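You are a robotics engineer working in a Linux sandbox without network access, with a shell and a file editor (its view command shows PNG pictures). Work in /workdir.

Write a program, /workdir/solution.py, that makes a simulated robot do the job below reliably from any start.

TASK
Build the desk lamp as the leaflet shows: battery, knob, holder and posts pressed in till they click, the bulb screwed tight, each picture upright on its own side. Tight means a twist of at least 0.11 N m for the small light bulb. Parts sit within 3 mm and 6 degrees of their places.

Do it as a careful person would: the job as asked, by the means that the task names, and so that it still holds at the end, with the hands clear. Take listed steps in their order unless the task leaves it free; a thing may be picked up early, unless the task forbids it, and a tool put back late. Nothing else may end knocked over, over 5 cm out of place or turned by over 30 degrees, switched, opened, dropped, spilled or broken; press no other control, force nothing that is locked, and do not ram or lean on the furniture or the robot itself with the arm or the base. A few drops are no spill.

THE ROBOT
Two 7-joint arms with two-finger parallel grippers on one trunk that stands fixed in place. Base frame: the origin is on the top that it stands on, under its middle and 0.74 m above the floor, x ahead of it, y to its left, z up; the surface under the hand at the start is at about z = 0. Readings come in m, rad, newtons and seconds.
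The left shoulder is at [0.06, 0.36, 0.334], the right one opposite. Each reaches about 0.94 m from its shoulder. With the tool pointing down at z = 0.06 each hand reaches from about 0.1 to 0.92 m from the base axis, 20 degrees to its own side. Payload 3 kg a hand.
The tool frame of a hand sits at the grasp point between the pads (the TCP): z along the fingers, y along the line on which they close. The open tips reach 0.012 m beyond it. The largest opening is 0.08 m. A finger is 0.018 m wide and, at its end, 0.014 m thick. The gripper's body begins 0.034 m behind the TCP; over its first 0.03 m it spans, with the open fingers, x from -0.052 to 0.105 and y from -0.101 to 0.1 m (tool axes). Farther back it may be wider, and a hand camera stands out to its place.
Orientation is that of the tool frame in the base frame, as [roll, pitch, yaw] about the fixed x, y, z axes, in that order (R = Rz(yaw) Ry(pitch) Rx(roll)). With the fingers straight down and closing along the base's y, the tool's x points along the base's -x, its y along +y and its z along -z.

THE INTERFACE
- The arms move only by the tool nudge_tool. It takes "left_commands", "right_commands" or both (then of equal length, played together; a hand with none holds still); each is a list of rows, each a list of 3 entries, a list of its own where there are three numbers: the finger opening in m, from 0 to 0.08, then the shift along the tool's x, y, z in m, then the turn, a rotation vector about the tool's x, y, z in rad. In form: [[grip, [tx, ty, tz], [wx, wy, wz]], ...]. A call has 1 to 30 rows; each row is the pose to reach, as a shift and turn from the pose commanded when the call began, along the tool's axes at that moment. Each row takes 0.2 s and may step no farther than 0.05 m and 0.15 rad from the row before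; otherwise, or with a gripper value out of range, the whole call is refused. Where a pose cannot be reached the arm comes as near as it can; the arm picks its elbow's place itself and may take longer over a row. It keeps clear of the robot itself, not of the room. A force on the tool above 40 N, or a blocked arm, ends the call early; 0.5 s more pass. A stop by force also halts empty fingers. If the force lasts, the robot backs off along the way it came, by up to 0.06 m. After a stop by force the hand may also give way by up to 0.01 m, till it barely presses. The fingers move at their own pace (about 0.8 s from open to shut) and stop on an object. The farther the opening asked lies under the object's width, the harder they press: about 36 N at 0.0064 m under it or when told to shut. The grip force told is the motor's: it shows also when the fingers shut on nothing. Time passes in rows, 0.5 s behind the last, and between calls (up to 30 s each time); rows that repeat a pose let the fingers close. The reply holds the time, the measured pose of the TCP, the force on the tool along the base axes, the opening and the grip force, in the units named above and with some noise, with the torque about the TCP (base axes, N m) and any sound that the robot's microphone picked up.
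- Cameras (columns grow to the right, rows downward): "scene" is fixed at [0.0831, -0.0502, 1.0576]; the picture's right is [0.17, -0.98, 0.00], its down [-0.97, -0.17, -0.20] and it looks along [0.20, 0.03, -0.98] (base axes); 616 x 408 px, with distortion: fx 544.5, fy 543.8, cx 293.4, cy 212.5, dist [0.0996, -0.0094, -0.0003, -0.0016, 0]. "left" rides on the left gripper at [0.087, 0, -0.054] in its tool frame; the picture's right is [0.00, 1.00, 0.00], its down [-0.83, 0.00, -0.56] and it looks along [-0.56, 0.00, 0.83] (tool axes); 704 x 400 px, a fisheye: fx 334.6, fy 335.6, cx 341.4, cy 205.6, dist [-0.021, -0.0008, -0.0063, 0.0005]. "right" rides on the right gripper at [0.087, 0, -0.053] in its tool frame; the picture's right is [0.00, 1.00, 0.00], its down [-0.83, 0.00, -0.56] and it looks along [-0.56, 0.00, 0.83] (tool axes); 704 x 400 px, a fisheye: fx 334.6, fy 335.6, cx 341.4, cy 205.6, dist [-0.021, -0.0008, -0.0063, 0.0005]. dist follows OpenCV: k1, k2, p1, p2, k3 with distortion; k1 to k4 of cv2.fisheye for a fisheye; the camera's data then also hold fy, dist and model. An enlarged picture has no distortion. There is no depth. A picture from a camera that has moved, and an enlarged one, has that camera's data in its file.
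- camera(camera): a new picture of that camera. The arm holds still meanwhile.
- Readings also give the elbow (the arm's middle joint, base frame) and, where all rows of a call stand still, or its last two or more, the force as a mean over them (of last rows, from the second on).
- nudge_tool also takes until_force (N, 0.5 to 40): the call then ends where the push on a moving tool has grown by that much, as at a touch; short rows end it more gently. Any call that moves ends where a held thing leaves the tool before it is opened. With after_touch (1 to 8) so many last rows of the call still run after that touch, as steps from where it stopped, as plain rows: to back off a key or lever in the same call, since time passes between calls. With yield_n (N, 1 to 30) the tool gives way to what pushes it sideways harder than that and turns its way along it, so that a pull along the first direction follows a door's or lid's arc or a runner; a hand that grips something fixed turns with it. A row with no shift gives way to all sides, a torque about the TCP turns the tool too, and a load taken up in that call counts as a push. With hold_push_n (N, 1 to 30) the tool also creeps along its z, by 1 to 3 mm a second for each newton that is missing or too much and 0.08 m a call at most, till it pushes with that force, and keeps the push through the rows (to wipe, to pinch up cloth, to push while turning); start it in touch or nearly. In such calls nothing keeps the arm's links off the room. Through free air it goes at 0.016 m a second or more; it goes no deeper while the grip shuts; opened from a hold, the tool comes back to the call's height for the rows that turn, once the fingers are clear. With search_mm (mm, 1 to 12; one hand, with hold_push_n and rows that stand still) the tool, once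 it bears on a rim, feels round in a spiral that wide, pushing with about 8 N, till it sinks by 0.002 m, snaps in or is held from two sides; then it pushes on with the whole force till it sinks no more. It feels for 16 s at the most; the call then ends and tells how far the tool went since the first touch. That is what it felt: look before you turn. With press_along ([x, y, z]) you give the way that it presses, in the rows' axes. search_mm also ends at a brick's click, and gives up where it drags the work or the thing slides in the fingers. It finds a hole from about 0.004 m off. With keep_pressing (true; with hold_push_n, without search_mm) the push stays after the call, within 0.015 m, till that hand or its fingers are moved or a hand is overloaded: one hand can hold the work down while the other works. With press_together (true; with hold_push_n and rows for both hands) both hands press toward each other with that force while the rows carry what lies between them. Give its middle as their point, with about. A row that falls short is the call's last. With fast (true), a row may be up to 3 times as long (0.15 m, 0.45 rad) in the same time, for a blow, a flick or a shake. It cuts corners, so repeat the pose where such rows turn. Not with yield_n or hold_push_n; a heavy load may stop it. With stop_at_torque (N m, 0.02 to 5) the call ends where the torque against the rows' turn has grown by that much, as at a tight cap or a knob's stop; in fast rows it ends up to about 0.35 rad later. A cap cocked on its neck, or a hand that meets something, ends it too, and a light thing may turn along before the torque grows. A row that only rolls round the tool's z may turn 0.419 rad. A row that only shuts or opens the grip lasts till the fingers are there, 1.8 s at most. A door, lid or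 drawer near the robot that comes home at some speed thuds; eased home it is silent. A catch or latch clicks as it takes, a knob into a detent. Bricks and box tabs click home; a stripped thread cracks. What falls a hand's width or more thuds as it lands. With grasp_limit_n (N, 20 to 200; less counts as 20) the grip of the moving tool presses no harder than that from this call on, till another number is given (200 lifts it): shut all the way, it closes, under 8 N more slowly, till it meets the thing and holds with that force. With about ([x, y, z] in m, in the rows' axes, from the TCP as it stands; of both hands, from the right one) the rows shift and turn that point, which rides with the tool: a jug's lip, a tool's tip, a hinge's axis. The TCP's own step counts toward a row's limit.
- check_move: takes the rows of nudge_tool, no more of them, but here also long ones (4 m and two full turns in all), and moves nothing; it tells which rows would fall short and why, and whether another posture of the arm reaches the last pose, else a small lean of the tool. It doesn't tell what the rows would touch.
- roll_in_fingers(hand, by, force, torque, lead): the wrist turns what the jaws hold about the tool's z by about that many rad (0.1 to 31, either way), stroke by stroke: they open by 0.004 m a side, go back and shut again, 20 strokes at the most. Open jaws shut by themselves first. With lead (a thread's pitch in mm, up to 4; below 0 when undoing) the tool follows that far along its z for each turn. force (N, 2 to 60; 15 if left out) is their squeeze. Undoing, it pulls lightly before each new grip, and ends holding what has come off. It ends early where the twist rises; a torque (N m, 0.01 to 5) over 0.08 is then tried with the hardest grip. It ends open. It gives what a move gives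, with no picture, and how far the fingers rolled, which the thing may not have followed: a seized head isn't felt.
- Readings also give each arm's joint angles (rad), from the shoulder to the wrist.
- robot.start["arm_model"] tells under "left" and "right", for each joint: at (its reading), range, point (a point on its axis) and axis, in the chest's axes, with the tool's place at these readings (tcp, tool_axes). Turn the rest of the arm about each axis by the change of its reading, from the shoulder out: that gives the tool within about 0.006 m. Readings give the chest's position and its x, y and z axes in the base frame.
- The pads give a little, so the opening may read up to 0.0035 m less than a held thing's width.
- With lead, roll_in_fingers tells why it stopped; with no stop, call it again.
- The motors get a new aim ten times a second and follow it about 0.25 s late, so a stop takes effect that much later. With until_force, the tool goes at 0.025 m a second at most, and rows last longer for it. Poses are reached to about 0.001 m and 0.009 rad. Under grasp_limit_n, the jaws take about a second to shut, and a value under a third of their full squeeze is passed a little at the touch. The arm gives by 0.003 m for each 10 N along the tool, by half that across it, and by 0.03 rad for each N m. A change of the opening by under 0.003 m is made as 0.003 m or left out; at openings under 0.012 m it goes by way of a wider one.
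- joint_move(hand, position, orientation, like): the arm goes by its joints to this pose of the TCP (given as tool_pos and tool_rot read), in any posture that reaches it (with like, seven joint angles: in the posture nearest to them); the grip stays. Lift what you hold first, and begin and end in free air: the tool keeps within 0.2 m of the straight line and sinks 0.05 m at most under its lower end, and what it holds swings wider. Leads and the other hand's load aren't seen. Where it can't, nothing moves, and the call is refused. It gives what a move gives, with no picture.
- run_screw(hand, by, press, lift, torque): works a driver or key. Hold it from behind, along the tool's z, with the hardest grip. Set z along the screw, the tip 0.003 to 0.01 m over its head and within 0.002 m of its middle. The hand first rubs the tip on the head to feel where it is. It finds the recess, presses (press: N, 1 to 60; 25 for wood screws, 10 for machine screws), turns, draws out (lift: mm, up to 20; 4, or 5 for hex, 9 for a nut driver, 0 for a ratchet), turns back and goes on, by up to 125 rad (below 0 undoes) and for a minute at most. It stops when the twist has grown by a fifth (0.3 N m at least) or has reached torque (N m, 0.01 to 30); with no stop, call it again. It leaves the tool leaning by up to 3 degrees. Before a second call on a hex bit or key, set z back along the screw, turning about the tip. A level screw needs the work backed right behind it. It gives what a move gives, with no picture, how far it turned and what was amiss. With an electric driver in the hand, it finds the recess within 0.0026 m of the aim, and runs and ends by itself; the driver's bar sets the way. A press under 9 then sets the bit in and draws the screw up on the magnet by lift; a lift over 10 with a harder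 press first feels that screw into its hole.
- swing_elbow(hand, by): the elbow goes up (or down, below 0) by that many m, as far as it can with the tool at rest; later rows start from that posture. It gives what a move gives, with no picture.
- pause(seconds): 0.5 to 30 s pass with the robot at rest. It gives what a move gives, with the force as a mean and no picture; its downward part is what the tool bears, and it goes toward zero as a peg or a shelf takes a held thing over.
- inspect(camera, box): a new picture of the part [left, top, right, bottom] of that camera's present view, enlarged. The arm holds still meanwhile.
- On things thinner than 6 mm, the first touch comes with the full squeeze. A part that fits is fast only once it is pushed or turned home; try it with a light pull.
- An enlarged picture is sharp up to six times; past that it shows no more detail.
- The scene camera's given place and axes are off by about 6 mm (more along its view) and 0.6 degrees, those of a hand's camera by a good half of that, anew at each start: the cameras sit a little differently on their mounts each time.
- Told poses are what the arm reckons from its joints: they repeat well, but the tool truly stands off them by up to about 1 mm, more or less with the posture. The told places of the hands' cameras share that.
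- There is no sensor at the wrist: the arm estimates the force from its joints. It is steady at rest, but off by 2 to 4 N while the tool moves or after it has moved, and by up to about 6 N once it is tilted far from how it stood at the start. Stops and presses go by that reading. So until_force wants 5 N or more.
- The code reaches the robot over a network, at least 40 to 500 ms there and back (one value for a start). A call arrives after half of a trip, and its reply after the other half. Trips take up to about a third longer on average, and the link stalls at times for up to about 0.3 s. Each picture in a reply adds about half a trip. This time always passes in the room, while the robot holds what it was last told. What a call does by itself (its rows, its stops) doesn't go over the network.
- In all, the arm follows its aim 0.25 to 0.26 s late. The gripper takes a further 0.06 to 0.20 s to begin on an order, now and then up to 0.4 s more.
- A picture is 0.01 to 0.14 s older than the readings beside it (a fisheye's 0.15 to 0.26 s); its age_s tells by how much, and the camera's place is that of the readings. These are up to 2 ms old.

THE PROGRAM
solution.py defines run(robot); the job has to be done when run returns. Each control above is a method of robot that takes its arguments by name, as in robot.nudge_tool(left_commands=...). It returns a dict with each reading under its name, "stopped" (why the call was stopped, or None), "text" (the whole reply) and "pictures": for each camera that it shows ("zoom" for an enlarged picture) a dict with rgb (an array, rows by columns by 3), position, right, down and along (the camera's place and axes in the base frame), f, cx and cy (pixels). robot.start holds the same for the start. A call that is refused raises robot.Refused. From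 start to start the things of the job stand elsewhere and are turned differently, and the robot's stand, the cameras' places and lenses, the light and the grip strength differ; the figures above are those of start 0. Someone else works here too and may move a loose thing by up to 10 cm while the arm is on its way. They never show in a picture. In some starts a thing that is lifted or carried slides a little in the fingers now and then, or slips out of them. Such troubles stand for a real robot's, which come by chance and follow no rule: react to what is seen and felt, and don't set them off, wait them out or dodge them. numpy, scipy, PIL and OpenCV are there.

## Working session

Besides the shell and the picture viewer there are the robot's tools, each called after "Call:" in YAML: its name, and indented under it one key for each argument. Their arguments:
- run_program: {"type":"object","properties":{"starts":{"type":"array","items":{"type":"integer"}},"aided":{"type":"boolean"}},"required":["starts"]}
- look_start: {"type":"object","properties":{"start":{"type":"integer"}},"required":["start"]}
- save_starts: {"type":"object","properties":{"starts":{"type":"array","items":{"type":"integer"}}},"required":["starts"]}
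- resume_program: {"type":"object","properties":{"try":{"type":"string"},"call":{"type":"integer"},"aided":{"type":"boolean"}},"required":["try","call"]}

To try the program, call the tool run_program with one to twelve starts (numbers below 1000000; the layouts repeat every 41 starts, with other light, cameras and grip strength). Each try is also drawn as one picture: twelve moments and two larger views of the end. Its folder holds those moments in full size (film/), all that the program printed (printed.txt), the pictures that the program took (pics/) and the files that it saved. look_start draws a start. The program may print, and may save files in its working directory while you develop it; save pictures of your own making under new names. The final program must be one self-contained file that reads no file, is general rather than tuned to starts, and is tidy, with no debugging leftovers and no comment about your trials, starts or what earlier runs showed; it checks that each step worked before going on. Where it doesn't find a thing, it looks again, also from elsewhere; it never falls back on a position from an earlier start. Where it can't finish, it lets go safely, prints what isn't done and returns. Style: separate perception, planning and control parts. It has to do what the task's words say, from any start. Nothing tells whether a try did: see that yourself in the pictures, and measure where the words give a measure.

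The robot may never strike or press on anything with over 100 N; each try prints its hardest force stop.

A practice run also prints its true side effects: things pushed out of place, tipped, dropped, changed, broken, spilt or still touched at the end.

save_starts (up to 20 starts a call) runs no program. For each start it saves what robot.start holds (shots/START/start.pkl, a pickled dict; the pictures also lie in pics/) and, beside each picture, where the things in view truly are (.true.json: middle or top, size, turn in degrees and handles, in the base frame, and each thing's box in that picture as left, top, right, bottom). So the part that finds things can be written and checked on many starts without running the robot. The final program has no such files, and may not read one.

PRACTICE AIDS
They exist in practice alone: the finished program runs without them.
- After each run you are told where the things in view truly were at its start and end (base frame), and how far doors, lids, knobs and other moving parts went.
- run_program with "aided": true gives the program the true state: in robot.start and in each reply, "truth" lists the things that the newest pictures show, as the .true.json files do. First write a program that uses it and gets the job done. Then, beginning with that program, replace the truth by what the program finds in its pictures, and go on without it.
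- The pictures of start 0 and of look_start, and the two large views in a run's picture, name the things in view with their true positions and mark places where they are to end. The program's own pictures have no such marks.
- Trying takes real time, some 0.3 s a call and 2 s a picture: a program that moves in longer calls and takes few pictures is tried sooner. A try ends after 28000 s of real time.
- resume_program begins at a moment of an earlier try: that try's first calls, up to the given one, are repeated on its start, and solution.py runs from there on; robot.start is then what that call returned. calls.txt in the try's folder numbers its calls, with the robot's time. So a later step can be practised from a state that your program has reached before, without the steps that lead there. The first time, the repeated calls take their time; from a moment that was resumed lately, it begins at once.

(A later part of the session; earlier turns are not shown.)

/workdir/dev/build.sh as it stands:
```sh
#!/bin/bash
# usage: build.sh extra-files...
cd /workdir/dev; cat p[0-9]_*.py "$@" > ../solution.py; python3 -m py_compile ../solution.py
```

```bash
cd /workdir/dev; cat p5_plan.py
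```

```text
# ======================================================================================
# Planning: the robot's body, the room it has, postures and routes
# ======================================================================================

def spheres(first, last, radius, count):
    """A row of spheres (x, y, z, radius) from one point to another, given in mm."""
    return np.c_[np.linspace(first, last, count), np.full(count, radius)] * MM


def finger_spheres(opening):
    one = np.vstack([spheres((x, y, 7), (x, y, -6), 5, 3) for x in (-4.2, 4.2) for y in (5, 9)]
                    + [spheres((x, 15, -14), (x, 21, -33), 7, 4) for x in (-4, 4)])
    one[:, 1] += opening / 2
    return np.vstack([one, one * (1, -1, 1, 1)])


PALM_SPHERES = np.vstack(
    [spheres((x, -91, -47), (x, 91, -47), 14, 15) for x in (-7, 7)]
    + [spheres((0, -83, z), (0, 83, z), 24, 9) for z in (-62, -84)]
    + [spheres((-41, y, -60), (-41, y, -79), 14, 3) for y in (-6, 6)]
    + [spheres((88, y, -55), (95, y, -62), 21, 2) for y in (-3, 3)]
    + [spheres((30, 0, -94), (72, 0, -71), 10, 5), spheres((0, -76, -122), (0, 76, -122), 30, 7),
       spheres((0, 0, -135), (0, 0, -240), 50, 5)])


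def hand_spheres(opening):
    return np.vstack([finger_spheres(opening), PALM_SPHERES])


def thing_spheres(thing):
    """Spheres that fill a thing's bulk."""
    parts = []
    for corners in thing.shape.bulk:
        low, high = corners.min(0), corners.max(0)
        radius = (high - low).min() / 2
        grid = [np.linspace(a + radius, b - radius, 1 + math.ceil((b - a - 2 * radius) / max(radius, 0.012) - 1e-6))
                for a, b in zip(low, high)]
        centres = apply(thing.pose, np.stack(np.meshgrid(*grid), -1).reshape(-1, 3))
        parts.append(np.c_[centres, np.full(len(centres), 1.2 * radius)])
    return np.vstack(parts)


def carry(poses, balls):
    """Spheres given in a frame, for each of that frame's poses: n x spheres x 4."""
    centres = balls[:, :3] @ poses[:, :3, :3].transpose(0, 2, 1) + poses[:, None, :3, 3]
    return np.concatenate([centres, np.broadcast_to(balls[:, 3:], centres.shape[:2] + (1,))], 2)


def room_to_boxes(balls, boxes, enough=0.05):
    """For each set of spheres the least distance to the boxes (pose, corners), up to `enough`."""
    flat = balls.reshape(-1, 4)
    low, high = flat[:, :3] - flat[:, 3:] - enough, flat[:, :3] + flat[:, 3:] + enough
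    room = np.full(len(flat), enough)
    for pose, corners in boxes:
        placed = apply(pose, corners)
        near = np.flatnonzero(low[:, 2] < placed[:, 2].max())
        near = near[((low[near] < placed.max(0)) & (high[near] > placed.min(0))).all(1)]
        local = apply(inv(pose), flat[near, :3])
        beyond = np.maximum(corners.min(0) - local, local - corners.max(0))
        distance = np.linalg.norm(np.maximum(beyond, 0), axis=1) + np.minimum(beyond.max(1), 0)
        room[near] = np.minimum(room[near], distance - flat[near, 3])
    return room.reshape(balls.shape[:2]).min(1)


def room_between(a, b):
    """For each pair of sets of spheres (or one set against many) the least distance."""
    square = ((a[..., :3] ** 2).sum(-1)[..., None] + (b[..., :3] ** 2).sum(-1)[..., None, :]
              - 2 * a[..., :3] @ np.swapaxes(b[..., :3], -1, -2))
    return (np.sqrt(np.maximum(square, 0)) - a[..., 3:] - b[..., None, :, 3]).min((-1, -2))


class Chain:
    """Kinematics and bulk of one arm, from the model that the robot tells."""

    ELBOW_ROLLS = (0.0, 0.5, -0.5, 1.0, -1.0)
    JOINT_MARGIN = 0.07

    def __init__(self, start, hand):
        model = start["arm_model"][hand]
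        chest = np.array(start["chest position"])
        self.at = np.array(model["at"])
        self.low, self.high = np.array(model["range"]).T
        self.points = np.array(model["point"]) + chest
        self.axes = unit(np.array(model["axis"]))
        self.tool = shift(*(np.array(model["tcp"]) + chest))
        self.tool[:3, :3] = Rotation.from_matrix(np.array(model["tool_axes"]).T).as_matrix()
        self.cross = np.cross(np.eye(3), self.axes[:, None, :])
        self.shoulder = self.points[0]
        self.link_of, self.balls = self._link_spheres()

    def _link_spheres(self):
        point, axis = self.points, self.axes
        inward = -np.sign(self.shoulder[1]) * axis[5]
        upper = unit(point[2] - point[1])
        fore = axis[4] * np.sign(axis[4] @ (point[4] - point[3]))
        knee = point[4] - fore * (fore @ (point[4] - point[3]))
        rows = [(0, point[1] - 0.065 * axis[1], point[1] + 0.065 * axis[1], 0.07, 3),
                (1, point[1] + 0.08 * upper, point[2] - 0.05 * upper, 0.072, 3),
                (2, point[3] - 0.055 * axis[3], point[3] + 0.055 * axis[3], 0.074, 3),
                (3, knee + 0.04 * fore, knee + 0.19 * fore, 0.074, 3),
                (4, point[4] - 0.17 * fore + 0.045 * inward, point[4] + 0.085 * inward, 0.06, 4),
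                (4, point[4] - 0.005 * inward, point[4] + 0.03 * inward, 0.066, 2)]
        return (np.concatenate([np.full(count, link) for link, _, _, _, count in rows]),
                np.vstack([np.c_[np.linspace(a, b, count), np.full(count, r)] for _, a, b, r, count in rows]))

    def links(self, q):
        """How each of the seven links is displaced at the postures q (n x 7): n x 7 x 4 x 4."""
        angle = (np.atleast_2d(q) - self.at)[..., None, None]
        rot = np.eye(3) + np.sin(angle) * self.cross + (1 - np.cos(angle)) * (self.cross @ self.cross)
        out = np.zeros(angle.shape[:2] + (4, 4))
        out[..., :3, :3] = rot
        out[..., :3, 3] = self.points - (rot @ self.points[..., None])[..., 0]
        out[..., 3, 3] = 1
        for j in range(1, 7):
            out[:, j] = out[:, j - 1] @ out[:, j]
        return out

    def tool_at(self, q):
        return self.links(q)[:, 6] @ self.tool

    def spheres_at(self, q):
        links = self.links(q)[:, self.link_of]
        centres = (links[..., :3, :3] @ self.balls[:, :3, None])[..., 0] + links[..., :3, 3]
        return np.concatenate([centres, np.broadcast_to(self.balls[:, 3:], centres.shape[:2] + (1,))], 2)

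    def solve(self, goals, seeds):
        """Postures for the tool poses, from the seeds and with their third joints kept; and which are valid."""
        q = np.array(np.broadcast_to(seeds, (len(goals), 7)))
        low, high = self.low + self.JOINT_MARGIN, self.high - self.JOINT_MARGIN
        todo = np.arange(len(q))
        for _ in range(25):
            links = self.links(q[todo])
            tool = links[:, 6] @ self.tool
            rot = Rotation.from_matrix(goals[todo, :3, :3] @ tool[:, :3, :3].transpose(0, 2, 1)).as_rotvec()
            miss = np.c_[goals[todo, :3, 3] - tool[:, :3, 3], 0.3 * rot]
            axes = (links[..., :3, :3] @ self.axes[..., None])[..., 0]
            points = (links[..., :3, :3] @ self.points[..., None])[..., 0] + links[..., :3, 3]
            jac = np.concatenate([np.cross(axes, tool[:, None, :3, 3] - points), 0.3 * axes], 2)
            jac[:, 2] = 0
            step = (jac @ np.linalg.solve(jac.transpose(0, 2, 1) @ jac + 1e-4 * np.eye(6), miss[..., None]))[..., 0]
            q[todo] += step * np.minimum(1, 0.5 / (np.abs(step).max(1, keepdims=True) + 1e-9))
            q[:, :6] = np.clip(q[:, :6], low[:6], high[:6])
            todo = todo[np.linalg.norm(miss, axis=1) > 3e-4]
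            if not len(todo):
                break
        valid = np.ones(len(q), bool)
        valid[todo] = False
        return q, valid

    def follow(self, paths, roll):
        """Postures along short tool paths (n x k x 4 x 4) with the given third joint; and which are valid."""
        away = paths[:, 0, :3, 3] - 0.2 * paths[:, 0, :3, 2] - self.shoulder
        q = np.tile([0.0, -0.1, roll, 2.3, 0.0, 0.95, 0.0], (len(paths), 1))
        q[:, 0] = self.axes[0, 2] * np.arctan2(away[:, 1], away[:, 0]) - 0.8 * roll
        twist = self.tool_at(q)[:, :3, :3].transpose(0, 2, 1) @ paths[:, 0, :3, :3]
        q[:, 6] = (self.axes[6] @ self.tool[:3, 2]) * np.arctan2(twist[:, 1, 0] - twist[:, 0, 1],
                                                                 twist[:, 0, 0] + twist[:, 1, 1])
        postures, valid = np.zeros(paths.shape[:2] + (7,)), np.ones(len(paths), bool)
        middle = (self.low[6] + self.high[6]) / 2
        for k in range(paths.shape[1]):
            if valid.any():
                q[valid], valid[valid] = self.solve(paths[valid, k], q[valid])
            if k == 0:
                q[:, 6] = middle + (q[:, 6] - middle + math.pi) % (2 * math.pi) - math.pi
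            postures[:, k] = q
        valid &= (np.abs(postures[..., 6] - middle) < self.high[6] - middle - 2 * self.JOINT_MARGIN).all(1)
        return postures, valid & (np.abs(np.diff(postures, axis=1)).max((1, 2), initial=0) < 0.9)

    def roll_to(self, q, angle):
        """The turn about the tool's z that brings the wrist to an angle from the middle of its range."""
        return angle - (self.axes[6] @ self.tool[:3, 2]) * (q[6] - (self.low[6] + self.high[6]) / 2)

    def strain(self, q):
        """How awkward postures are: near the joints' ends, or with the elbow or wrist rolled."""
        to_end = np.minimum(q - self.low, self.high - q)
        return np.maximum(0, 1 - to_end / 0.4).sum(-1) + 0.5 * np.abs(q[..., 2]) + 0.15 * np.abs(q[..., 4])


class World:
    """Where things are believed to be, by name, and the bounds of the work top.

    `carriers` tells, for a part that sits in the stand, the rack or the base, which of them it moves with;
    `astray` names the things that have to be looked for again."""

    def __init__(self, shoulders):
        self.things, self.carriers, self.astray = {}, {}, set()
        self.right_wall, self.back_wall = -0.52, 0.75
        self.mounts = [box(100, 100, (0, 90)), box((-100, 84), 62, (88, 125)), box((-100, 28), 50, (0, 900)),
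                       box((-250, 60), 260, (780, 1000))]
        self.mounts += [b + (x / MM, y / MM, 0) for x, y, _ in shoulders
                        for b in (box((-160, 72), 190, (0, 25)), box((-150, 66), 150, (0, 150)), box(120, 120, (0, 300)))]

    def put(self, name, thing, carrier=None):
        self.things[name], self.carriers[name] = thing, carrier

    def take(self, name):
        self.things.pop(name, None)
        self.carriers.pop(name, None)

    def riders(self, name):
        return [rider for rider, carrier in self.carriers.items() if carrier == name]

    def move(self, name, pose):
        motion = pose @ inv(self.things[name].pose)
        for each in (name, *self.riders(name)):
            self.things[each] = Thing(self.things[each].shape, motion @ self.things[each].pose)

    def whole(self, name):
        """A thing with all that rides on it; between panels it is too dark to make anything out."""
        riders = [Thing(SHADE, self.things[name].pose) if each in PANELS else self.things[each] for each in self.riders(name)]
        return joined(self.things[name], *riders)

    def others(self, *names):
        return [thing for name, thing in self.things.items() if name not in names]

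    def walls(self):
        return [(np.eye(4), box(4, (self.right_wall - 1, self.right_wall), 4)),
                (np.eye(4), box((self.back_wall, self.back_wall + 1), 4, 4))]

    def boxes(self, skip=()):
        return (self.walls() + [(np.eye(4), b * MM) for b in self.mounts]
                + [(thing.pose, b) for thing in self.others(*skip) for b in thing.shape.bulk])


@dataclass
class Route:
    """Straight up by `rise`, by the joints through the postures `stops`, then straight down by `fall`."""
    rise: float
    stops: list
    fall: float


def joint_span(a, b):
    """How far an arm goes between two postures; the wrist's joints count for less."""
    return np.abs((b - a) * (1, 1, 1, 1, 0.6, 0.6, 0.3)).max()


def detour(start, goal, free, lures):
    """Grows ways from both ends toward the postures `lures` till two of them meet; returns the stops, or None."""
    trees = [[start]], [[goal]]
    for lure, side in itertools.product(lures, (0, 1)):
        way = min(trees[side], key=lambda way: joint_span(way[-1], lure))
        tip = way[-1] + (lure - way[-1]) * min(1, 0.3 / joint_span(way[-1], lure))
        if not free(way[-1], tip):
            continue
        trees[side].append([*way, tip])
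        rest = min(trees[1 - side], key=lambda way: joint_span(way[-1], tip))
        if free(tip, rest[-1]):
            way, stops = [*way, tip, *rest[::-1]][::-1 if side else 1], []
            while len(way) > 1:
                way = way[next((k for k in range(len(way) - 1, 1, -1) if free(way[0], way[k])), 1):]
                stops.append(way[0])
            return stops
    return None


class Planner:
    """Judges tool poses and postures for one arm against the world and the other arm."""

    TABLE_GAP, CRUISING = 0.5 * MM, 0.185

    def __init__(self, world, chains):
        self.world, self.chains = world, chains
        self.homes = {hand: chain.follow((shift(0.33, 0.95 * chain.shoulder[1], 0.47) @ FINGERS_DOWN)[None, None], 0.0)[0][0, 0]
                      for hand, chain in chains.items()}

    def headroom(self, poses, balls):
        """How much lower than the tool poses a hand could go over the table."""
        placed = carry(poses, balls)
        return (placed[..., 2] - 1.15 * placed[..., 3]).min(1) - self.TABLE_GAP

    def hand_room(self, poses, balls, skip=()):
        """The room round a hand at tool poses; below zero where it meets a thing or the table."""
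        height = self.headroom(poses, balls)
        return np.where(height < 0, height, room_to_boxes(carry(poses, balls), self.world.boxes(skip)))

    def body(self, hand, q, balls):
        chain = self.chains[hand]
        return np.concatenate([chain.spheres_at(q), carry(chain.tool_at(q), balls)], 1)

    def arm_room(self, hand, q, other):
        """The room round an arm's links and wrist; `other` is the other arm's spheres, or None."""
        chain = self.chains[hand]
        body = self.body(hand, q, PALM_SPHERES[::2])
        links = body[:, :len(chain.balls)]
        room = np.minimum(room_to_boxes(links[:, chain.link_of >= 2], self.world.boxes()),
                          room_to_boxes(links, self.world.walls()))
        room = np.minimum(room, (links[..., 2] - links[..., 3]).min(1))
        room = np.minimum(room, room_between(body[:, len(chain.balls) - 2:], links[:, chain.link_of <= 1]))
        return room if other is None else np.minimum(room, room_between(body, other) - 0.01)

    def postures(self, hand, paths, other=None):
        """The best postures along each short tool path, and their cost (infinite where there are none)."""
        chain = self.chains[hand]
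        best, cost = np.zeros(paths.shape[:2] + (7,)), np.full(len(paths), np.inf)
        for roll in chain.ELBOW_ROLLS:
            todo = np.flatnonzero(cost > 0.5 * abs(roll) + 0.3)
            if not len(todo):
                break
            q, valid = chain.follow(paths[todo], roll)
            todo, q = todo[valid], q[valid]
            if len(todo):
                room = self.arm_room(hand, q.reshape(-1, 7), other).reshape(q.shape[:2]).min(1)
                price = np.where(room > 0.004, chain.strain(q).max(1) + np.maximum(0, 1 - room / 0.03), np.inf)
                better = price < cost[todo]
                best[todo[better]], cost[todo[better]] = q[better], price[better]
        return best, cost

    def route(self, hand, start, goal, balls, other):
        """A free way between two postures that passes high over the table, or None."""
        chain = self.chains[hand]

        def height(q):
            placed = carry(chain.tool_at(q), balls)
            return (placed[..., 2] - placed[..., 3]).min(1)

        def room(q):
            placed = carry(chain.tool_at(q), balls)
            around = np.minimum(room_to_boxes(placed, self.world.boxes()), room_between(placed, other))
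            return np.minimum(around, self.arm_room(hand, q, other) + 0.008)

        def column(q, up_to):
            """How far the tool can rise straight from a posture toward a height, and its posture there."""
            rises = np.arange(0, max(up_to - height(q)[0], 0) + 0.02, 0.02)
            raised, valid = chain.solve(np.array([shift(z=rise) for rise in rises]) @ chain.tool_at(q), q)
            rooms = room(raised)
            valid &= (rooms > min(rooms[0] - 0.003, 0.012)) & (np.abs(raised[:, 6] - q[6]) < 0.3)
            last = max(int(np.argmin(np.r_[valid, False])) - 1, 0)
            return float(rises[last]), raised[last]

        def judge(*ends):
            """A test for legs of a way between two postures, which allows for the little room that those may have."""
            had, floor = room(np.array(ends)), min(height(np.array(ends)).min(), self.CRUISING) - 0.03

            def free(a, b):
                q = np.linspace(a, b, 3 + int(joint_span(a, b) / 0.025))
                wanted = np.minimum(0.02, (had - 0.002 + 0.04 * np.abs(q[:, None] - ends).max(2)).min(1))
                return (height(q) > floor).all() and (room(q) > wanted).all()
            return free

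        if np.abs(goal - start).max() < 0.15 and judge(start, goal)(start, goal):
            return Route(0.0, [goal], 0.0)
        home = self.homes[hand]
        columns = [(*column(start, up_to), *column(goal, up_to)) for up_to in self.CRUISING + np.array([0, 0.09, 0.18, -0.1])]
        for via, (rise, first, fall, last) in itertools.product(([], [home]), columns):
            if all(map(judge(first, last), [first, *via], [*via, last])):
                return Route(rise, [*via, last], fall)
        scatter = np.random.default_rng(0).normal(size=(250, 7)) * (0.6, 0.5, 0.4, 0.5, 0.6, 0.5, 1.0)
        lures = np.clip((start + goal + home) / 3 + scatter, chain.low + 0.2, chain.high - 0.2)
        for rise, first, fall, last in columns[::3]:
            if stops := detour(first, last, judge(first, last), lures):
                return Route(rise, stops, fall)
        return None
```

```bash
cd /workdir/dev; ./build.sh x_debug.py
```

```text
(no output)
```

Call:
run_program:
  starts: [43,48,49,50,51,52,53,54,56,57,59,46]
  aided: true

```text
start 43: the program ran to its end; ended at 1344 s after 765 calls; force stops 0; side effects: none; picture: runs/035_start43/film.png
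truly, at the start (base frame, m): lamp base middle [0.399, 0.085, 0.018], turned 65.0 degrees; green tree panel middle [0.357, 0.521, 0.059], turned -69.0 degrees; blue rocket panel middle [0.417, 0.368, 0.059], turned -69.0 degrees; yellow star panel middle [0.446, 0.291, 0.059], turned -69.0 degrees; red heart panel middle [0.384, 0.443, 0.059], turned -69.0 degrees; lamp roof middle [0.154, 0.131, 0.012], turned 5.0 degrees; corner post middle [0.411, -0.078, 0.072], turned -86.0 degrees; corner post middle [0.415, -0.13, 0.072], turned -86.0 degrees; corner post middle [0.419, -0.182, 0.072], turned -86.0 degrees; corner post middle [0.423, -0.233, 0.072], turned -86.0 degrees; bulb holder middle [0.486, -0.076, 0.014], turned -110.0 degrees; small light bulb middle [0.591, -0.213, 0.014], turned -6.0 degrees; lamp battery middle [0.244, -0.077, 0.009], turned 35.0 degrees; lamp leaflet middle [0.635, 0.152, 0.133], turned -89.0 degrees; panel stand middle [0.4, 0.405, 0.01], turned -69.0 degrees; lamp parts stand middle [0.382, -0.158, 0.009], turned -86.0 degrees
truly, at the end (base frame, m): lamp base middle [0.392, 0.086, 0.018], turned 64.0 degrees; green tree panel middle [0.33, 0.116, 0.075], turned -116.0 degrees; blue rocket panel middle [0.348, 0.063, 0.075], turned 154.0 degrees; yellow star panel middle [0.383, 0.134, 0.075], turned -26.0 degrees; red heart panel middle [0.401, 0.081, 0.075], turned -116.0 degrees; lamp roof middle [0.366, 0.098, 0.142], turned -26.0 degrees; corner post middle [0.312, 0.081, 0.074], turned -116.0 degrees; corner post middle [0.347, 0.152, 0.074], turned -116.0 degrees; corner post middle [0.384, 0.045, 0.074], turned -26.0 degrees; corner post middle [0.419, 0.117, 0.074], turned -116.0 degrees; bulb holder middle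 [0.366, 0.099, 0.028], turned 60.0 degrees; small light bulb middle [0.366, 0.099, 0.061], turned 142.0 degrees; lamp battery middle [0.434, 0.037, 0.029], turned 64.0 degrees; dimmer knob middle [0.46, 0.092, 0.033], turned -179.0 degrees
The lamp is built.

start 48: the program ran to its end; ended at 1370 s after 891 calls; force stops 0; side effects: none; picture: runs/035_start48/film.png
truly, at the start (base frame, m): lamp base middle [0.297, 0.08, 0.018], turned 23.0 degrees; green tree panel middle [0.485, 0.479, 0.059], turned -91.0 degrees; blue rocket panel middle [0.483, 0.315, 0.059], turned -91.0 degrees; yellow star panel middle [0.482, 0.233, 0.059], turned -91.0 degrees; red heart panel middle [0.481, 0.397, 0.059], turned -91.0 degrees; lamp roof middle [0.258, 0.364, 0.012], turned 127.0 degrees; corner post middle [0.393, -0.071, 0.072], turned -84.0 degrees; corner post middle [0.398, -0.122, 0.072], turned -84.0 degrees; corner post middle [0.403, -0.174, 0.072], turned -84.0 degrees; corner post middle [0.409, -0.226, 0.072], turned -84.0 degrees; bulb holder middle [0.487, 0.107, 0.014], turned -99.0 degrees; small light bulb middle [0.512, -0.068, 0.014], turned 24.0 degrees; lamp battery middle [0.551, -0.274, 0.009], turned 72.0 degrees; dimmer knob middle [0.191, -0.11, 0.009], turned 79.0 degrees; lamp leaflet middle [0.652, 0.091, 0.133], turned -90.0 degrees; lamp parts stand middle [0.366, -0.152, 0.009], turned -84.0 degrees
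truly, at the end (base frame, m): lamp base middle [0.293, 0.081, 0.018], turned 22.0 degrees; green tree panel middle [0.267, 0.146, 0.075], turned -158.0 degrees; blue rocket panel middle [0.245, 0.094, 0.075], turned 111.0 degrees; yellow star panel middle [0.318, 0.124, 0.075], turned -68.0 degrees; red heart panel middle [0.297, 0.072, 0.075], turned -158.0 degrees; lamp roof middle [0.282, 0.11, 0.142], turned -158.0 degrees; corner post middle [0.23, 0.131, 0.074], turned -68.0 degrees; corner post middle [0.304, 0.161, 0.074], turned 22.0 degrees; corner post middle [0.26, 0.057, 0.074], turned -68.0 degrees; corner post middle [0.334, 0.087, 0.074], turned -68.0 degrees; bulb holder middle [0.282, 0.109, 0.028], turned 108.0 degrees; small light bulb middle [0.282, 0.109, 0.061], turned 28.0 degrees; lamp battery middle [0.291, 0.018, 0.029], turned 23.0 degrees; dimmer knob middle [0.348, 0.041, 0.033], turned 162.0 degrees
The lamp is built.

start 49: the program ran to its end; ended at 530 s after 207 calls; force stops 0; side effects: none; picture: runs/035_start49/film.png
truly, at the start (base frame, m): lamp base middle [0.405, -0.004, 0.018], turned -94.0 degrees; green tree panel middle [0.481, 0.388, 0.059], turned -93.0 degrees; blue rocket panel middle [0.473, 0.224, 0.059], turned -93.0 degrees; yellow star panel middle [0.469, 0.142, 0.059], turned -93.0 degrees; red heart panel middle [0.474, 0.306, 0.059], turned -93.0 degrees; lamp roof middle [0.195, 0.244, 0.012], turned 27.0 degrees; corner post middle [0.454, -0.205, 0.072], turned -113.0 degrees; corner post middle [0.434, -0.253, 0.072], turned -113.0 degrees; corner post middle [0.414, -0.301, 0.072], turned -113.0 degrees; corner post middle [0.394, -0.349, 0.072], turned -113.0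 degrees; bulb holder middle [0.515, -0.439, 0.014], turned -150.0 degrees; small light bulb middle [0.287, -0.346, 0.014], turned -167.0 degrees; lamp battery middle [0.227, -0.063, 0.009], turned 100.0 degrees; dimmer knob middle [0.105, -0.171, 0.009], turned 33.0 degrees; lamp leaflet middle [0.636, 0.026, 0.133], turned -93.0 degrees; lamp parts stand middle [0.391, -0.264, 0.009], turned -113.0 degrees
truly, at the end (base frame, m): lamp base middle [0.406, -0.004, 0.018], turned -94.0 degrees; green tree panel middle [0.481, 0.388, 0.059], turned -93.0 degrees; blue rocket panel middle [0.473, 0.224, 0.059], turned -93.0 degrees; yellow star panel middle [0.469, 0.142, 0.059], turned -93.0 degrees; red heart panel middle [0.474, 0.306, 0.059], turned -93.0 degrees; lamp roof middle [0.195, 0.244, 0.012], turned 27.0 degrees; corner post middle [0.454, -0.205, 0.072], turned -113.0 degrees; corner post middle [0.434, -0.253, 0.072], turned -113.0 degrees; corner post middle [0.414, -0.301, 0.072], turned -113.0 degrees; corner post middle [0.394, -0.349, 0.072], turned -113.0 degrees; bulb holder middle [0.515, -0.439, 0.014], turned -150.0 degrees; small light bulb middle [0.287, -0.346, 0.014], turned -167.0 degrees; lamp battery middle [0.351, 0.025, 0.029], turned -94.0 degrees; dimmer knob middle [0.153, -0.377, 0.011], turned 172.0 degrees
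Stopped: the knob couldn't be fitted. Not fitted: knob, holder, bulb, post 1, post 2, post 3, post 4, tree, rocket, star, heart, roof.

start 50: the program ran to its end; ended at 1335 s after 848 calls; force stops 1, the hardest at 40 N; side effects: none; picture: runs/035_start50/film.png
truly, at the start (base frame, m): lamp base middle [0.17, 0.018, 0.018], turned -72.0 degrees; green tree panel middle [0.387, 0.518, 0.059], turned -77.0 degrees; blue rocket panel middle [0.423, 0.358, 0.059], turned -77.0 degrees; yellow star panel middle [0.441, 0.278, 0.059], turned -77.0 degrees; red heart panel middle [0.402, 0.437, 0.059], turned -77.0 degrees; lamp roof middle [0.261, 0.28, 0.012], turned -173.0 degrees; corner post middle [0.52, 0.025, 0.072], turned -100.0 degrees; corner post middle [0.51, -0.027, 0.072], turned -100.0 degrees; corner post middle [0.501, -0.078, 0.072], turned -100.0 degrees; corner post middle [0.492, -0.129, 0.072], turned -100.0 degrees; bulb holder middle [0.375, 0.105, 0.014], turned -135.0 degrees; small light bulb middle [0.415, -0.201, 0.014], turned 22.0 degrees; lamp battery middle [0.507, -0.293, 0.009], turned 163.0 degrees; dimmer knob middle [0.306, -0.208, 0.009], turned 149.0 degrees; lamp leaflet middle [0.671, 0.081, 0.133], turned -91.0 degrees; panel stand middle [0.412, 0.398, 0.01], turned -77.0 degrees
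truly, at the end (base frame, m): lamp base middle [0.193, -0.053, 0.018], turned -71.0 degrees; green tree panel middle [0.259, -0.031, 0.075], turned -71.0 degrees; blue rocket panel middle [0.209, -0.006, 0.075], turned 19.0 degrees; yellow star panel middle [0.235, -0.081, 0.075], turned 19.0 degrees; red heart panel middle [0.184, -0.057, 0.075], turned -71.0 degrees; lamp roof middle [0.221, -0.044, 0.142], turned -161.0 degrees; corner post middle [0.246, 0.007, 0.074], turned -161.0 degrees; corner post middle [0.272, -0.068, 0.074], turned 109.0 degrees; corner post middle [0.17, -0.019, 0.074], turned -161.0 degrees; corner post middle [0.196, -0.094, 0.074], turned -161.0 degrees; bulb holder middle [0.221, -0.043, 0.028], turned -74.0 degrees; small light bulb middle [0.221, -0.043, 0.061], turned -124.0 degrees; lamp battery middle [0.13, -0.049, 0.029], turned -71.0 degrees; dimmer knob middle [0.15, -0.106, 0.033], turned -134.0 degrees
The lamp is built.

start 51: the program ran to its end; ended at 1345 s after 802 calls; force stops 0; side effects: none; picture: runs/035_start51/film.png
truly, at the start (base frame, m): lamp base middle [0.415, 0.026, 0.018], turned -104.0 degrees; green tree panel middle [0.425, 0.466, 0.059], turned -84.0 degrees; blue rocket panel middle [0.441, 0.303, 0.059], turned -84.0 degrees; yellow star panel middle [0.45, 0.221, 0.059], turned -84.0 degrees; red heart panel middle [0.43, 0.384, 0.059], turned -84.0 degrees; lamp roof middle [0.241, 0.23, 0.012], turned 100.0 degrees; corner post middle [0.329, -0.125, 0.072], turned -85.0 degrees; corner post middle [0.334, -0.177, 0.072], turned -85.0 degrees; corner post middle [0.339, -0.229, 0.072], turned -85.0 degrees; corner post middle [0.344, -0.281, 0.072],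 turned -85.0 degrees; bulb holder middle [0.274, 0.013, 0.014], turned -158.0 degrees; lamp battery middle [0.56, -0.164, 0.009], turned 141.0 degrees; dimmer knob middle [0.169, -0.036, 0.009], turned -109.0 degrees; lamp leaflet middle [0.65, 0.164, 0.133], turned -91.0 degrees; panel stand middle [0.436, 0.344, 0.01], turned -84.0 degrees; lamp parts stand middle [0.302, -0.206, 0.009], turned -85.0 degrees
truly, at the end (base frame, m): lamp base middle [0.413, 0.027, 0.018], turned -104.0 degrees; green tree panel middle [0.481, 0.01, 0.075], turned -104.0 degrees; blue rocket panel middle [0.453, 0.058, 0.075], turned -14.0 degrees; yellow star panel middle [0.433, -0.019, 0.075], turned 165.0 degrees; red heart panel middle [0.404, 0.03, 0.075], turned -105.0 degrees; lamp roof middle [0.443, 0.02, 0.142], turned -14.0 degrees; corner post middle [0.491, 0.049, 0.074], turned -14.0 degrees; corner post middle [0.471, -0.029, 0.074], turned -105.0 degrees; corner post middle [0.414, 0.069, 0.074], turned -14.0 degrees; corner post middle [0.394, -0.009, 0.074], turned -104.0 degrees; small light bulb middle [0.442, 0.02, 0.061], turned -3.0 degrees; lamp battery middle [0.364, 0.066, 0.029], turned -104.0 degrees; dimmer knob middle [0.348, 0.007, 0.033], turned -36.0 degrees
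The lamp is built.

start 52: the program ran to its end; ended at 813 s after 349 calls; force stops 0; side effects: none; picture: runs/035_start52/film.png
truly, at the start (base frame, m): lamp base middle [0.298, 0.016, 0.018], turned 68.0 degrees; green tree panel middle [0.469, 0.387, 0.059], turned -86.0 degrees; blue rocket panel middle [0.479, 0.223, 0.059], turned -86.0 degrees; yellow star panel middle [0.485, 0.141, 0.059], turned -86.0 degrees; red heart panel middle [0.471, 0.305, 0.059], turned -86.0 degrees; lamp roof middle [0.101, 0.187, 0.012], turned -160.0 degrees; corner post middle [0.34, -0.153, 0.072], turned -89.0 degrees; corner post middle [0.342, -0.205, 0.072], turned -89.0 degrees; corner post middle [0.343, -0.257, 0.072], turned -89.0 degrees; corner post middle [0.344, -0.309, 0.072], turned -89.0 degrees; bulb holder middle [0.199, -0.327, 0.014], turned 154.0 degrees; small light bulb middle [0.41, -0.123, 0.014], turned 114.0 degrees; lamp battery middle [0.19, -0.173, 0.009], turned -130.0 degrees; dimmer knob middle [0.533, -0.281, 0.009], turned -145.0 degrees; lamp leaflet middle [0.654, 0.041, 0.133], turned -92.0 degrees; lamp parts stand middle [0.307, -0.232, 0.009], turned -89.0 degrees
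truly, at the end (base frame, m): lamp base middle [0.298, 0.014, 0.018], turned 66.0 degrees; green tree panel middle [0.469, 0.387, 0.059], turned -86.0 degrees; blue rocket panel middle [0.479, 0.223, 0.059], turned -86.0 degrees; yellow star panel middle [0.485, 0.141, 0.059], turned -86.0 degrees; red heart panel middle [0.471, 0.305, 0.059], turned -86.0 degrees; lamp roof middle [0.101, 0.187, 0.012], turned -160.0 degrees; corner post middle [0.34, -0.153, 0.072], turned -89.0 degrees; corner post middle [0.342, -0.205, 0.072], turned -89.0 degrees; corner post middle [0.343, -0.257, 0.072], turned -89.0 degrees; corner post middle [0.344, -0.309, 0.072], turned -89.0 degrees; bulb holder middle [0.199, -0.327, 0.014], turned 154.0 degrees; small light bulb middle [0.41, -0.123, 0.014], turned 114.0 degrees; lamp battery middle [0.341, -0.032, 0.029], turned 67.0 degrees; dimmer knob middle [0.366, 0.024, 0.033], turned -46.0 degrees
Stopped: the holder couldn't be fitted. Not fitted: holder, bulb, post 1, post 2, post 3, post 4, tree, rocket, star, heart, roof.

start 53: the program ran to its end; ended at 1440 s after 793 calls; force stops 0; side effects: none; picture: runs/035_start53/film.png
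truly, at the start (base frame, m): lamp base middle [0.357, 0.023, 0.018], turned -89.0 degrees; green tree panel middle [0.397, 0.411, 0.059], turned -71.0 degrees; blue rocket panel middle [0.45, 0.256, 0.059], turned -71.0 degrees; yellow star panel middle [0.476, 0.178, 0.059], turned -71.0 degrees; red heart panel middle [0.421, 0.333, 0.059], turned -71.0 degrees; lamp roof middle [0.112, 0.18, 0.012], turned -89.0 degrees; corner post middle [0.313, -0.138, 0.072], turned -83.0 degrees; corner post middle [0.32, -0.19, 0.072], turned -83.0 degrees; corner post middle [0.327, -0.241, 0.072], turned -83.0 degrees; corner post middle [0.333, -0.293, 0.072], turned -83.0 degrees; bulb holder middle [0.493, -0.157, 0.014], turned -25.0 degrees; small light bulb middle [0.508, -0.03, 0.014], turned -29.0 degrees; lamp battery middle [0.204, 0.085, 0.009], turned 10.0 degrees; dimmer knob middle [0.222, 0.017, 0.009], turned 151.0 degrees; lamp leaflet middle [0.667, 0.0, 0.133], turned -90.0 degrees; panel stand middle [0.435, 0.294, 0.01], turned -71.0 degrees
truly, at the end (base frame, m): lamp base middle [0.357, 0.029, 0.018], turned -90.0 degrees; green tree panel middle [0.428, 0.029, 0.075], turned -90.0 degrees; blue rocket panel middle [0.387, 0.069, 0.075], turned 180.0 degrees; yellow star panel middle [0.387, -0.011, 0.075], turned 180.0 degrees; red heart panel middle [0.347, 0.028, 0.075], turned -90.0 degrees; lamp roof middle [0.387, 0.029, 0.142], turned 0.0 degrees; corner post middle [0.427, 0.069, 0.074], turned 0.0 degrees; corner post middle [0.427, -0.011, 0.074], turned -90.0 degrees; corner post middle [0.347, 0.069, 0.074], turned 0.0 degrees; corner post middle [0.347, -0.011, 0.074], turned 0.0 degrees; bulb holder middle [0.387, 0.029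, 0.028], turned -3.0 degrees; small light bulb middle [0.387, 0.028, 0.062], turned -145.0 degrees; lamp battery middle [0.299, 0.054, 0.029], turned -90.0 degrees; dimmer knob middle [0.299, -0.007, 0.033], turned 151.0 degrees
The lamp is built.

start 54: the program ran to its end; ended at 1984 s after 993 calls; force stops 0; side effects: none; picture: runs/035_start54/film.png
truly, at the start (base frame, m): lamp base middle [0.404, 0.0, 0.018], turned 89.0 degrees; green tree panel middle [0.465, 0.384, 0.059], turned -97.0 degrees; blue rocket panel middle [0.444, 0.221, 0.059], turned -97.0 degrees; yellow star panel middle [0.434, 0.14, 0.059], turned -97.0 degrees; red heart panel middle [0.452, 0.303, 0.059], turned -97.0 degrees; lamp roof middle [0.106, 0.188, 0.012], turned 152.0 degrees; corner post middle [0.399, -0.138, 0.072], turned -64.0 degrees; corner post middle [0.421, -0.185, 0.072], turned -64.0 degrees; corner post middle [0.444, -0.232, 0.072], turned -64.0 degrees; corner post middle [0.467, -0.279, 0.072], turned -64.0 degrees; bulb holder middle [0.17, 0.029, 0.014], turned 40.0 degrees; small light bulb middle [0.4, -0.398, 0.014], turned -142.0 degrees; lamp battery middle [0.159, -0.134, 0.009], turned 95.0 degrees; dimmer knob middle [0.22, -0.303, 0.009], turned -113.0 degrees; lamp leaflet middle [0.659, -0.101, 0.133], turned -93.0 degrees; lamp parts stand middle [0.401, -0.224, 0.009], turned -64.0 degrees
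truly, at the end (base frame, m): lamp base middle [0.402, 0.001, 0.018], turned 87.0 degrees; green tree panel middle [0.332, 0.004, 0.075], turned -93.0 degrees; blue rocket panel middle [0.37, -0.038, 0.075], turned 177.0 degrees; yellow star panel middle [0.373, 0.042, 0.075], turned 177.0 degrees; red heart panel middle [0.412, 0.0, 0.075], turned 87.0 degrees; lamp roof middle [0.304, 0.234, 0.012], turned -169.0 degrees; corner post middle [0.33, -0.036, 0.074], turned -3.0 degrees; corner post middle [0.334, 0.044, 0.074], turned 87.0 degrees; corner post middle [0.41, -0.04, 0.074], turned 177.0 degrees; corner post middle [0.414, 0.04, 0.074], turned 87.0 degrees; bulb holder middle [0.372, 0.002, 0.028], turned 174.0 degrees; small light bulb middle [0.372, 0.001, 0.062], turned 170.0 degrees; lamp battery middle [0.459, -0.027, 0.029], turned 88.0 degrees; dimmer knob middle [0.462, 0.034, 0.033], turned -25.0 degrees
Stopped: the roof couldn't be fitted. Not fitted: roof.

start 56: the program ran to its end; ended at 1651 s after 832 calls; force stops 0; side effects: none; picture: runs/035_start56/film.png
truly, at the start (base frame, m): lamp base middle [0.346, 0.1, 0.018], turned -90.0 degrees; green tree panel middle [0.383, 0.507, 0.059], turned -67.0 degrees; blue rocket panel middle [0.448, 0.356, 0.059], turned -67.0 degrees; yellow star panel middle [0.481, 0.281, 0.059], turned -67.0 degrees; red heart panel middle [0.413, 0.431, 0.059], turned -67.0 degrees; lamp roof middle [0.17, 0.233, 0.012], turned 18.0 degrees; corner post middle [0.406, -0.12, 0.072], turned -88.0 degrees; corner post middle [0.408, -0.172, 0.072], turned -88.0 degrees; corner post middle [0.41, -0.224, 0.072], turned -88.0 degrees; corner post middle [0.413, -0.276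, 0.072], turned -88.0 degrees; bulb holder middle [0.182, -0.045, 0.014], turned -145.0 degrees; small light bulb middle [0.492, 0.096, 0.014], turned 25.0 degrees; lamp battery middle [0.415, -0.022, 0.009], turned 127.0 degrees; dimmer knob middle [0.316, -0.003, 0.009], turned -50.0 degrees; panel stand middle [0.431, 0.394, 0.01], turned -67.0 degrees; lamp leaflet middle [0.646, 0.084, 0.133], turned -88.0 degrees
truly, at the end (base frame, m): lamp base middle [0.346, 0.1, 0.018], turned -92.0 degrees; green tree panel middle [0.416, 0.098, 0.075], turned -92.0 degrees; blue rocket panel middle [0.377, 0.14, 0.075], turned 178.0 degrees; yellow star panel middle [0.374, 0.059, 0.075], turned 178.0 degrees; red heart panel middle [0.336, 0.101, 0.075], turned -92.0 degrees; lamp roof middle [0.375, 0.099, 0.142], turned -2.0 degrees; corner post middle [0.417, 0.138, 0.074], turned -2.0 degrees; corner post middle [0.414, 0.058, 0.074], turned -92.0 degrees; corner post middle [0.337, 0.141, 0.074], turned 178.0 degrees; corner post middle [0.334, 0.061, 0.074], turned 179.0 degrees; small light bulb middle [0.376, 0.1, 0.061], turned -171.0 degrees; lamp battery middle [0.288, 0.127, 0.029], turned -91.0 degrees; dimmer knob middle [0.287, 0.066, 0.033], turned -24.0 degrees
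The lamp is built.

start 57: the program ran to its end; ended at 1284 s after 743 calls; force stops 0; side effects: none; picture: runs/035_start57/film.png
truly, at the start (base frame, m): lamp base middle [0.388, 0.007, 0.018], turned 64.0 degrees; green tree panel middle [0.429, 0.424, 0.059], turned -84.0 degrees; blue rocket panel middle [0.447, 0.261, 0.059], turned -84.0 degrees; yellow star panel middle [0.456, 0.179, 0.059], turned -84.0 degrees; red heart panel middle [0.435, 0.342, 0.059], turned -84.0 degrees; lamp roof middle [0.312, 0.261, 0.012], turned -176.0 degrees; corner post middle [0.459, -0.145, 0.072], turned -94.0 degrees; corner post middle [0.455, -0.197, 0.072], turned -94.0 degrees; corner post middle [0.452, -0.249, 0.072], turned -94.0 degrees; corner post middle [0.449, -0.301, 0.072], turned -94.0 degrees; bulb holder middle [0.21, -0.02, 0.014], turned 96.0 degrees; small light bulb middle [0.307, -0.332, 0.014], turned -75.0 degrees; lamp battery middle [0.236, -0.108, 0.009], turned 82.0 degrees; dimmer knob middle [0.251, 0.136, 0.009], turned -48.0 degrees; lamp leaflet middle [0.653, 0.099, 0.133], turned -93.0 degrees; lamp parts stand middle [0.419, -0.221, 0.009], turned -94.0 degrees
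truly, at the end (base frame, m): lamp base middle [0.385, 0.011, 0.018], turned 63.0 degrees; green tree panel middle [0.323, 0.042, 0.075], turned -118.0 degrees; blue rocket panel middle [0.339, -0.011, 0.075], turned 153.0 degrees; yellow star panel middle [0.377, 0.06, 0.075], turned -27.0 degrees; red heart panel middle [0.393, 0.006, 0.075], turned -117.0 degrees; lamp roof middle [0.358, 0.025, 0.142], turned -117.0 degrees; corner post middle [0.304, 0.007, 0.074], turned -27.0 degrees; corner post middle [0.341, 0.078, 0.074], turned 62.0 degrees; corner post middle [0.375, -0.03, 0.074], turned -27.0 degrees; corner post middle [0.412, 0.041, 0.074], turned -117.0 degrees; small light bulb middle [0.358, 0.024, 0.062], turned 19.0 degrees; lamp battery middle [0.425, -0.039, 0.029], turned 63.0 degrees; dimmer knob middle [0.453, 0.016, 0.033], turned -9.0 degrees
The lamp is built.

start 59: the program ran to its end; ended at 1226 s after 803 calls; force stops 1, the hardest at 40 N; side effects: none; picture: runs/035_start59/film.png
truly, at the start (base frame, m): lamp base middle [0.3, 0.084, 0.018], turned -93.0 degrees; green tree panel middle [0.383, 0.493, 0.059], turned -68.0 degrees; blue rocket panel middle [0.445, 0.341, 0.059], turned -68.0 degrees; yellow star panel middle [0.476, 0.265, 0.059], turned -68.0 degrees; red heart panel middle [0.411, 0.416, 0.059], turned -68.0 degrees; lamp roof middle [0.102, 0.178, 0.012], turned -78.0 degrees; corner post middle [0.445, -0.104, 0.072], turned -82.0 degrees; corner post middle [0.452, -0.155, 0.072], turned -82.0 degrees; corner post middle [0.459, -0.207, 0.072], turned -82.0 degrees; corner post middle [0.467, -0.258, 0.072], turned -82.0 degrees; bulb holder middle [0.293, -0.158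, 0.014], turned 10.0 degrees; small light bulb middle [0.448, 0.004, 0.014], turned 45.0 degrees; lamp battery middle [0.13, 0.051, 0.009], turned 140.0 degrees; dimmer knob middle [0.382, -0.023, 0.009], turned -135.0 degrees; lamp leaflet middle [0.65, 0.028, 0.133], turned -90.0 degrees; panel stand middle [0.428, 0.378, 0.01], turned -68.0 degrees
truly, at the end (base frame, m): lamp base middle [0.299, 0.081, 0.018], turned -96.0 degrees; green tree panel middle [0.368, 0.074, 0.075], turned -96.0 degrees; blue rocket panel middle [0.332, 0.118, 0.075], turned 174.0 degrees; yellow star panel middle [0.324, 0.038, 0.075], turned -6.0 degrees; red heart panel middle [0.289, 0.082, 0.075], turned -96.0 degrees; lamp roof middle [0.328, 0.079, 0.142], turned -6.0 degrees; corner post middle [0.373, 0.113, 0.074], turned -96.0 degrees; corner post middle [0.364, 0.034, 0.074], turned -96.0 degrees; corner post middle [0.293, 0.122, 0.074], turned 174.0 degrees; corner post middle [0.284, 0.043, 0.074], turned -96.0 degrees; bulb holder middle [0.328, 0.078, 0.028], turned 170.0 degrees; small light bulb middle [0.329, 0.078, 0.061], turned -80.0 degrees; lamp battery middle [0.244, 0.112, 0.029], turned -96.0 degrees; dimmer knob middle [0.237, 0.052, 0.033], turned -54.0 degrees
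The lamp is built.

start 46: the program ran to its end; ended at 1374 s after 761 calls; force stops 0; side effects: none; picture: runs/035_start46/film.png
truly, at the start (base frame, m): lamp base middle [0.293, 0.072, 0.018], turned -94.0 degrees; green tree panel middle [0.413, 0.505, 0.059], turned -82.0 degrees; blue rocket panel middle [0.436, 0.342, 0.059], turned -82.0 degrees; yellow star panel middle [0.447, 0.261, 0.059], turned -82.0 degrees; red heart panel middle [0.422, 0.423, 0.059], turned -82.0 degrees; lamp roof middle [0.293, 0.35, 0.012], turned -15.0 degrees; corner post middle [0.4, -0.076, 0.072], turned -79.0 degrees; corner post middle [0.41, -0.127, 0.072], turned -79.0 degrees; corner post middle [0.42, -0.178, 0.072], turned -79.0 degrees; corner post middle [0.43, -0.229, 0.072], turned -79.0 degrees; bulb holder middle [0.143, -0.081, 0.014], turned 28.0 degrees; small light bulb middle [0.454, 0.1, 0.014], turned -79.0 degrees; lamp battery middle [0.529, -0.141, 0.009], turned 69.0 degrees; dimmer knob middle [0.144, -0.006, 0.009], turned -73.0 degrees; lamp leaflet middle [0.633, 0.154, 0.133], turned -87.0 degrees; lamp parts stand middle [0.381, -0.16, 0.009], turned -79.0 degrees
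truly, at the end (base frame, m): lamp base middle [0.292, 0.074, 0.018], turned -96.0 degrees; green tree panel middle [0.361, 0.066, 0.075], turned -96.0 degrees; blue rocket panel middle [0.326, 0.11, 0.075], turned -6.0 degrees; yellow star panel middle [0.317, 0.031, 0.075], turned -6.0 degrees; red heart panel middle [0.282, 0.074, 0.075], turned -96.0 degrees; lamp roof middle [0.322, 0.07, 0.142], turned -6.0 degrees; corner post middle [0.366, 0.106, 0.074], turned -96.0 degrees; corner post middle [0.357, 0.026, 0.074], turned -96.0 degrees; corner post middle [0.286, 0.114, 0.074], turned 174.0 degrees; corner post middle [0.278, 0.035, 0.074], turned -96.0 degrees; small light bulb middle [0.322, 0.07, 0.061], turned -147.0 degrees; lamp battery middle [0.237, 0.105, 0.029], turned -96.0 degrees; dimmer knob middle [0.231, 0.044, 0.033], turned -117.0 degrees
The lamp is built.
```

```bash
cd /workdir/dev; for s in 43 48 49 50 51 52 53 54 56 57 59 46; do echo == $s; awk '/^=====/{p=$2" "$3} /^Setback/{print NR, p, $0}' ../runs/035_start$s/log.txt | cut -c1-150 | uniq -f1 | head -24; done
```

```text
== 43
== 48
297 holder after Setback: the holder didn't go in
== 49
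111 knob after Setback: the knob slipped out of the fingers
144 knob after Setback: there is no way on with the knob
== 50
== 51
== 52
156 holder after Setback: the left arm fell short
== 53
67 battery after Setback: the battery isn't where it was
== 54
120 knob after Setback: the left arm fell short
781 roof after Setback: the roof slipped out of the fingers
850 roof after Setback: the roof isn't to be found
== 56
276 bulb after Setback: the bulb slipped out of the fingers
== 57
== 59
== 46
103 knob after Setback: the knob isn't where it was
```

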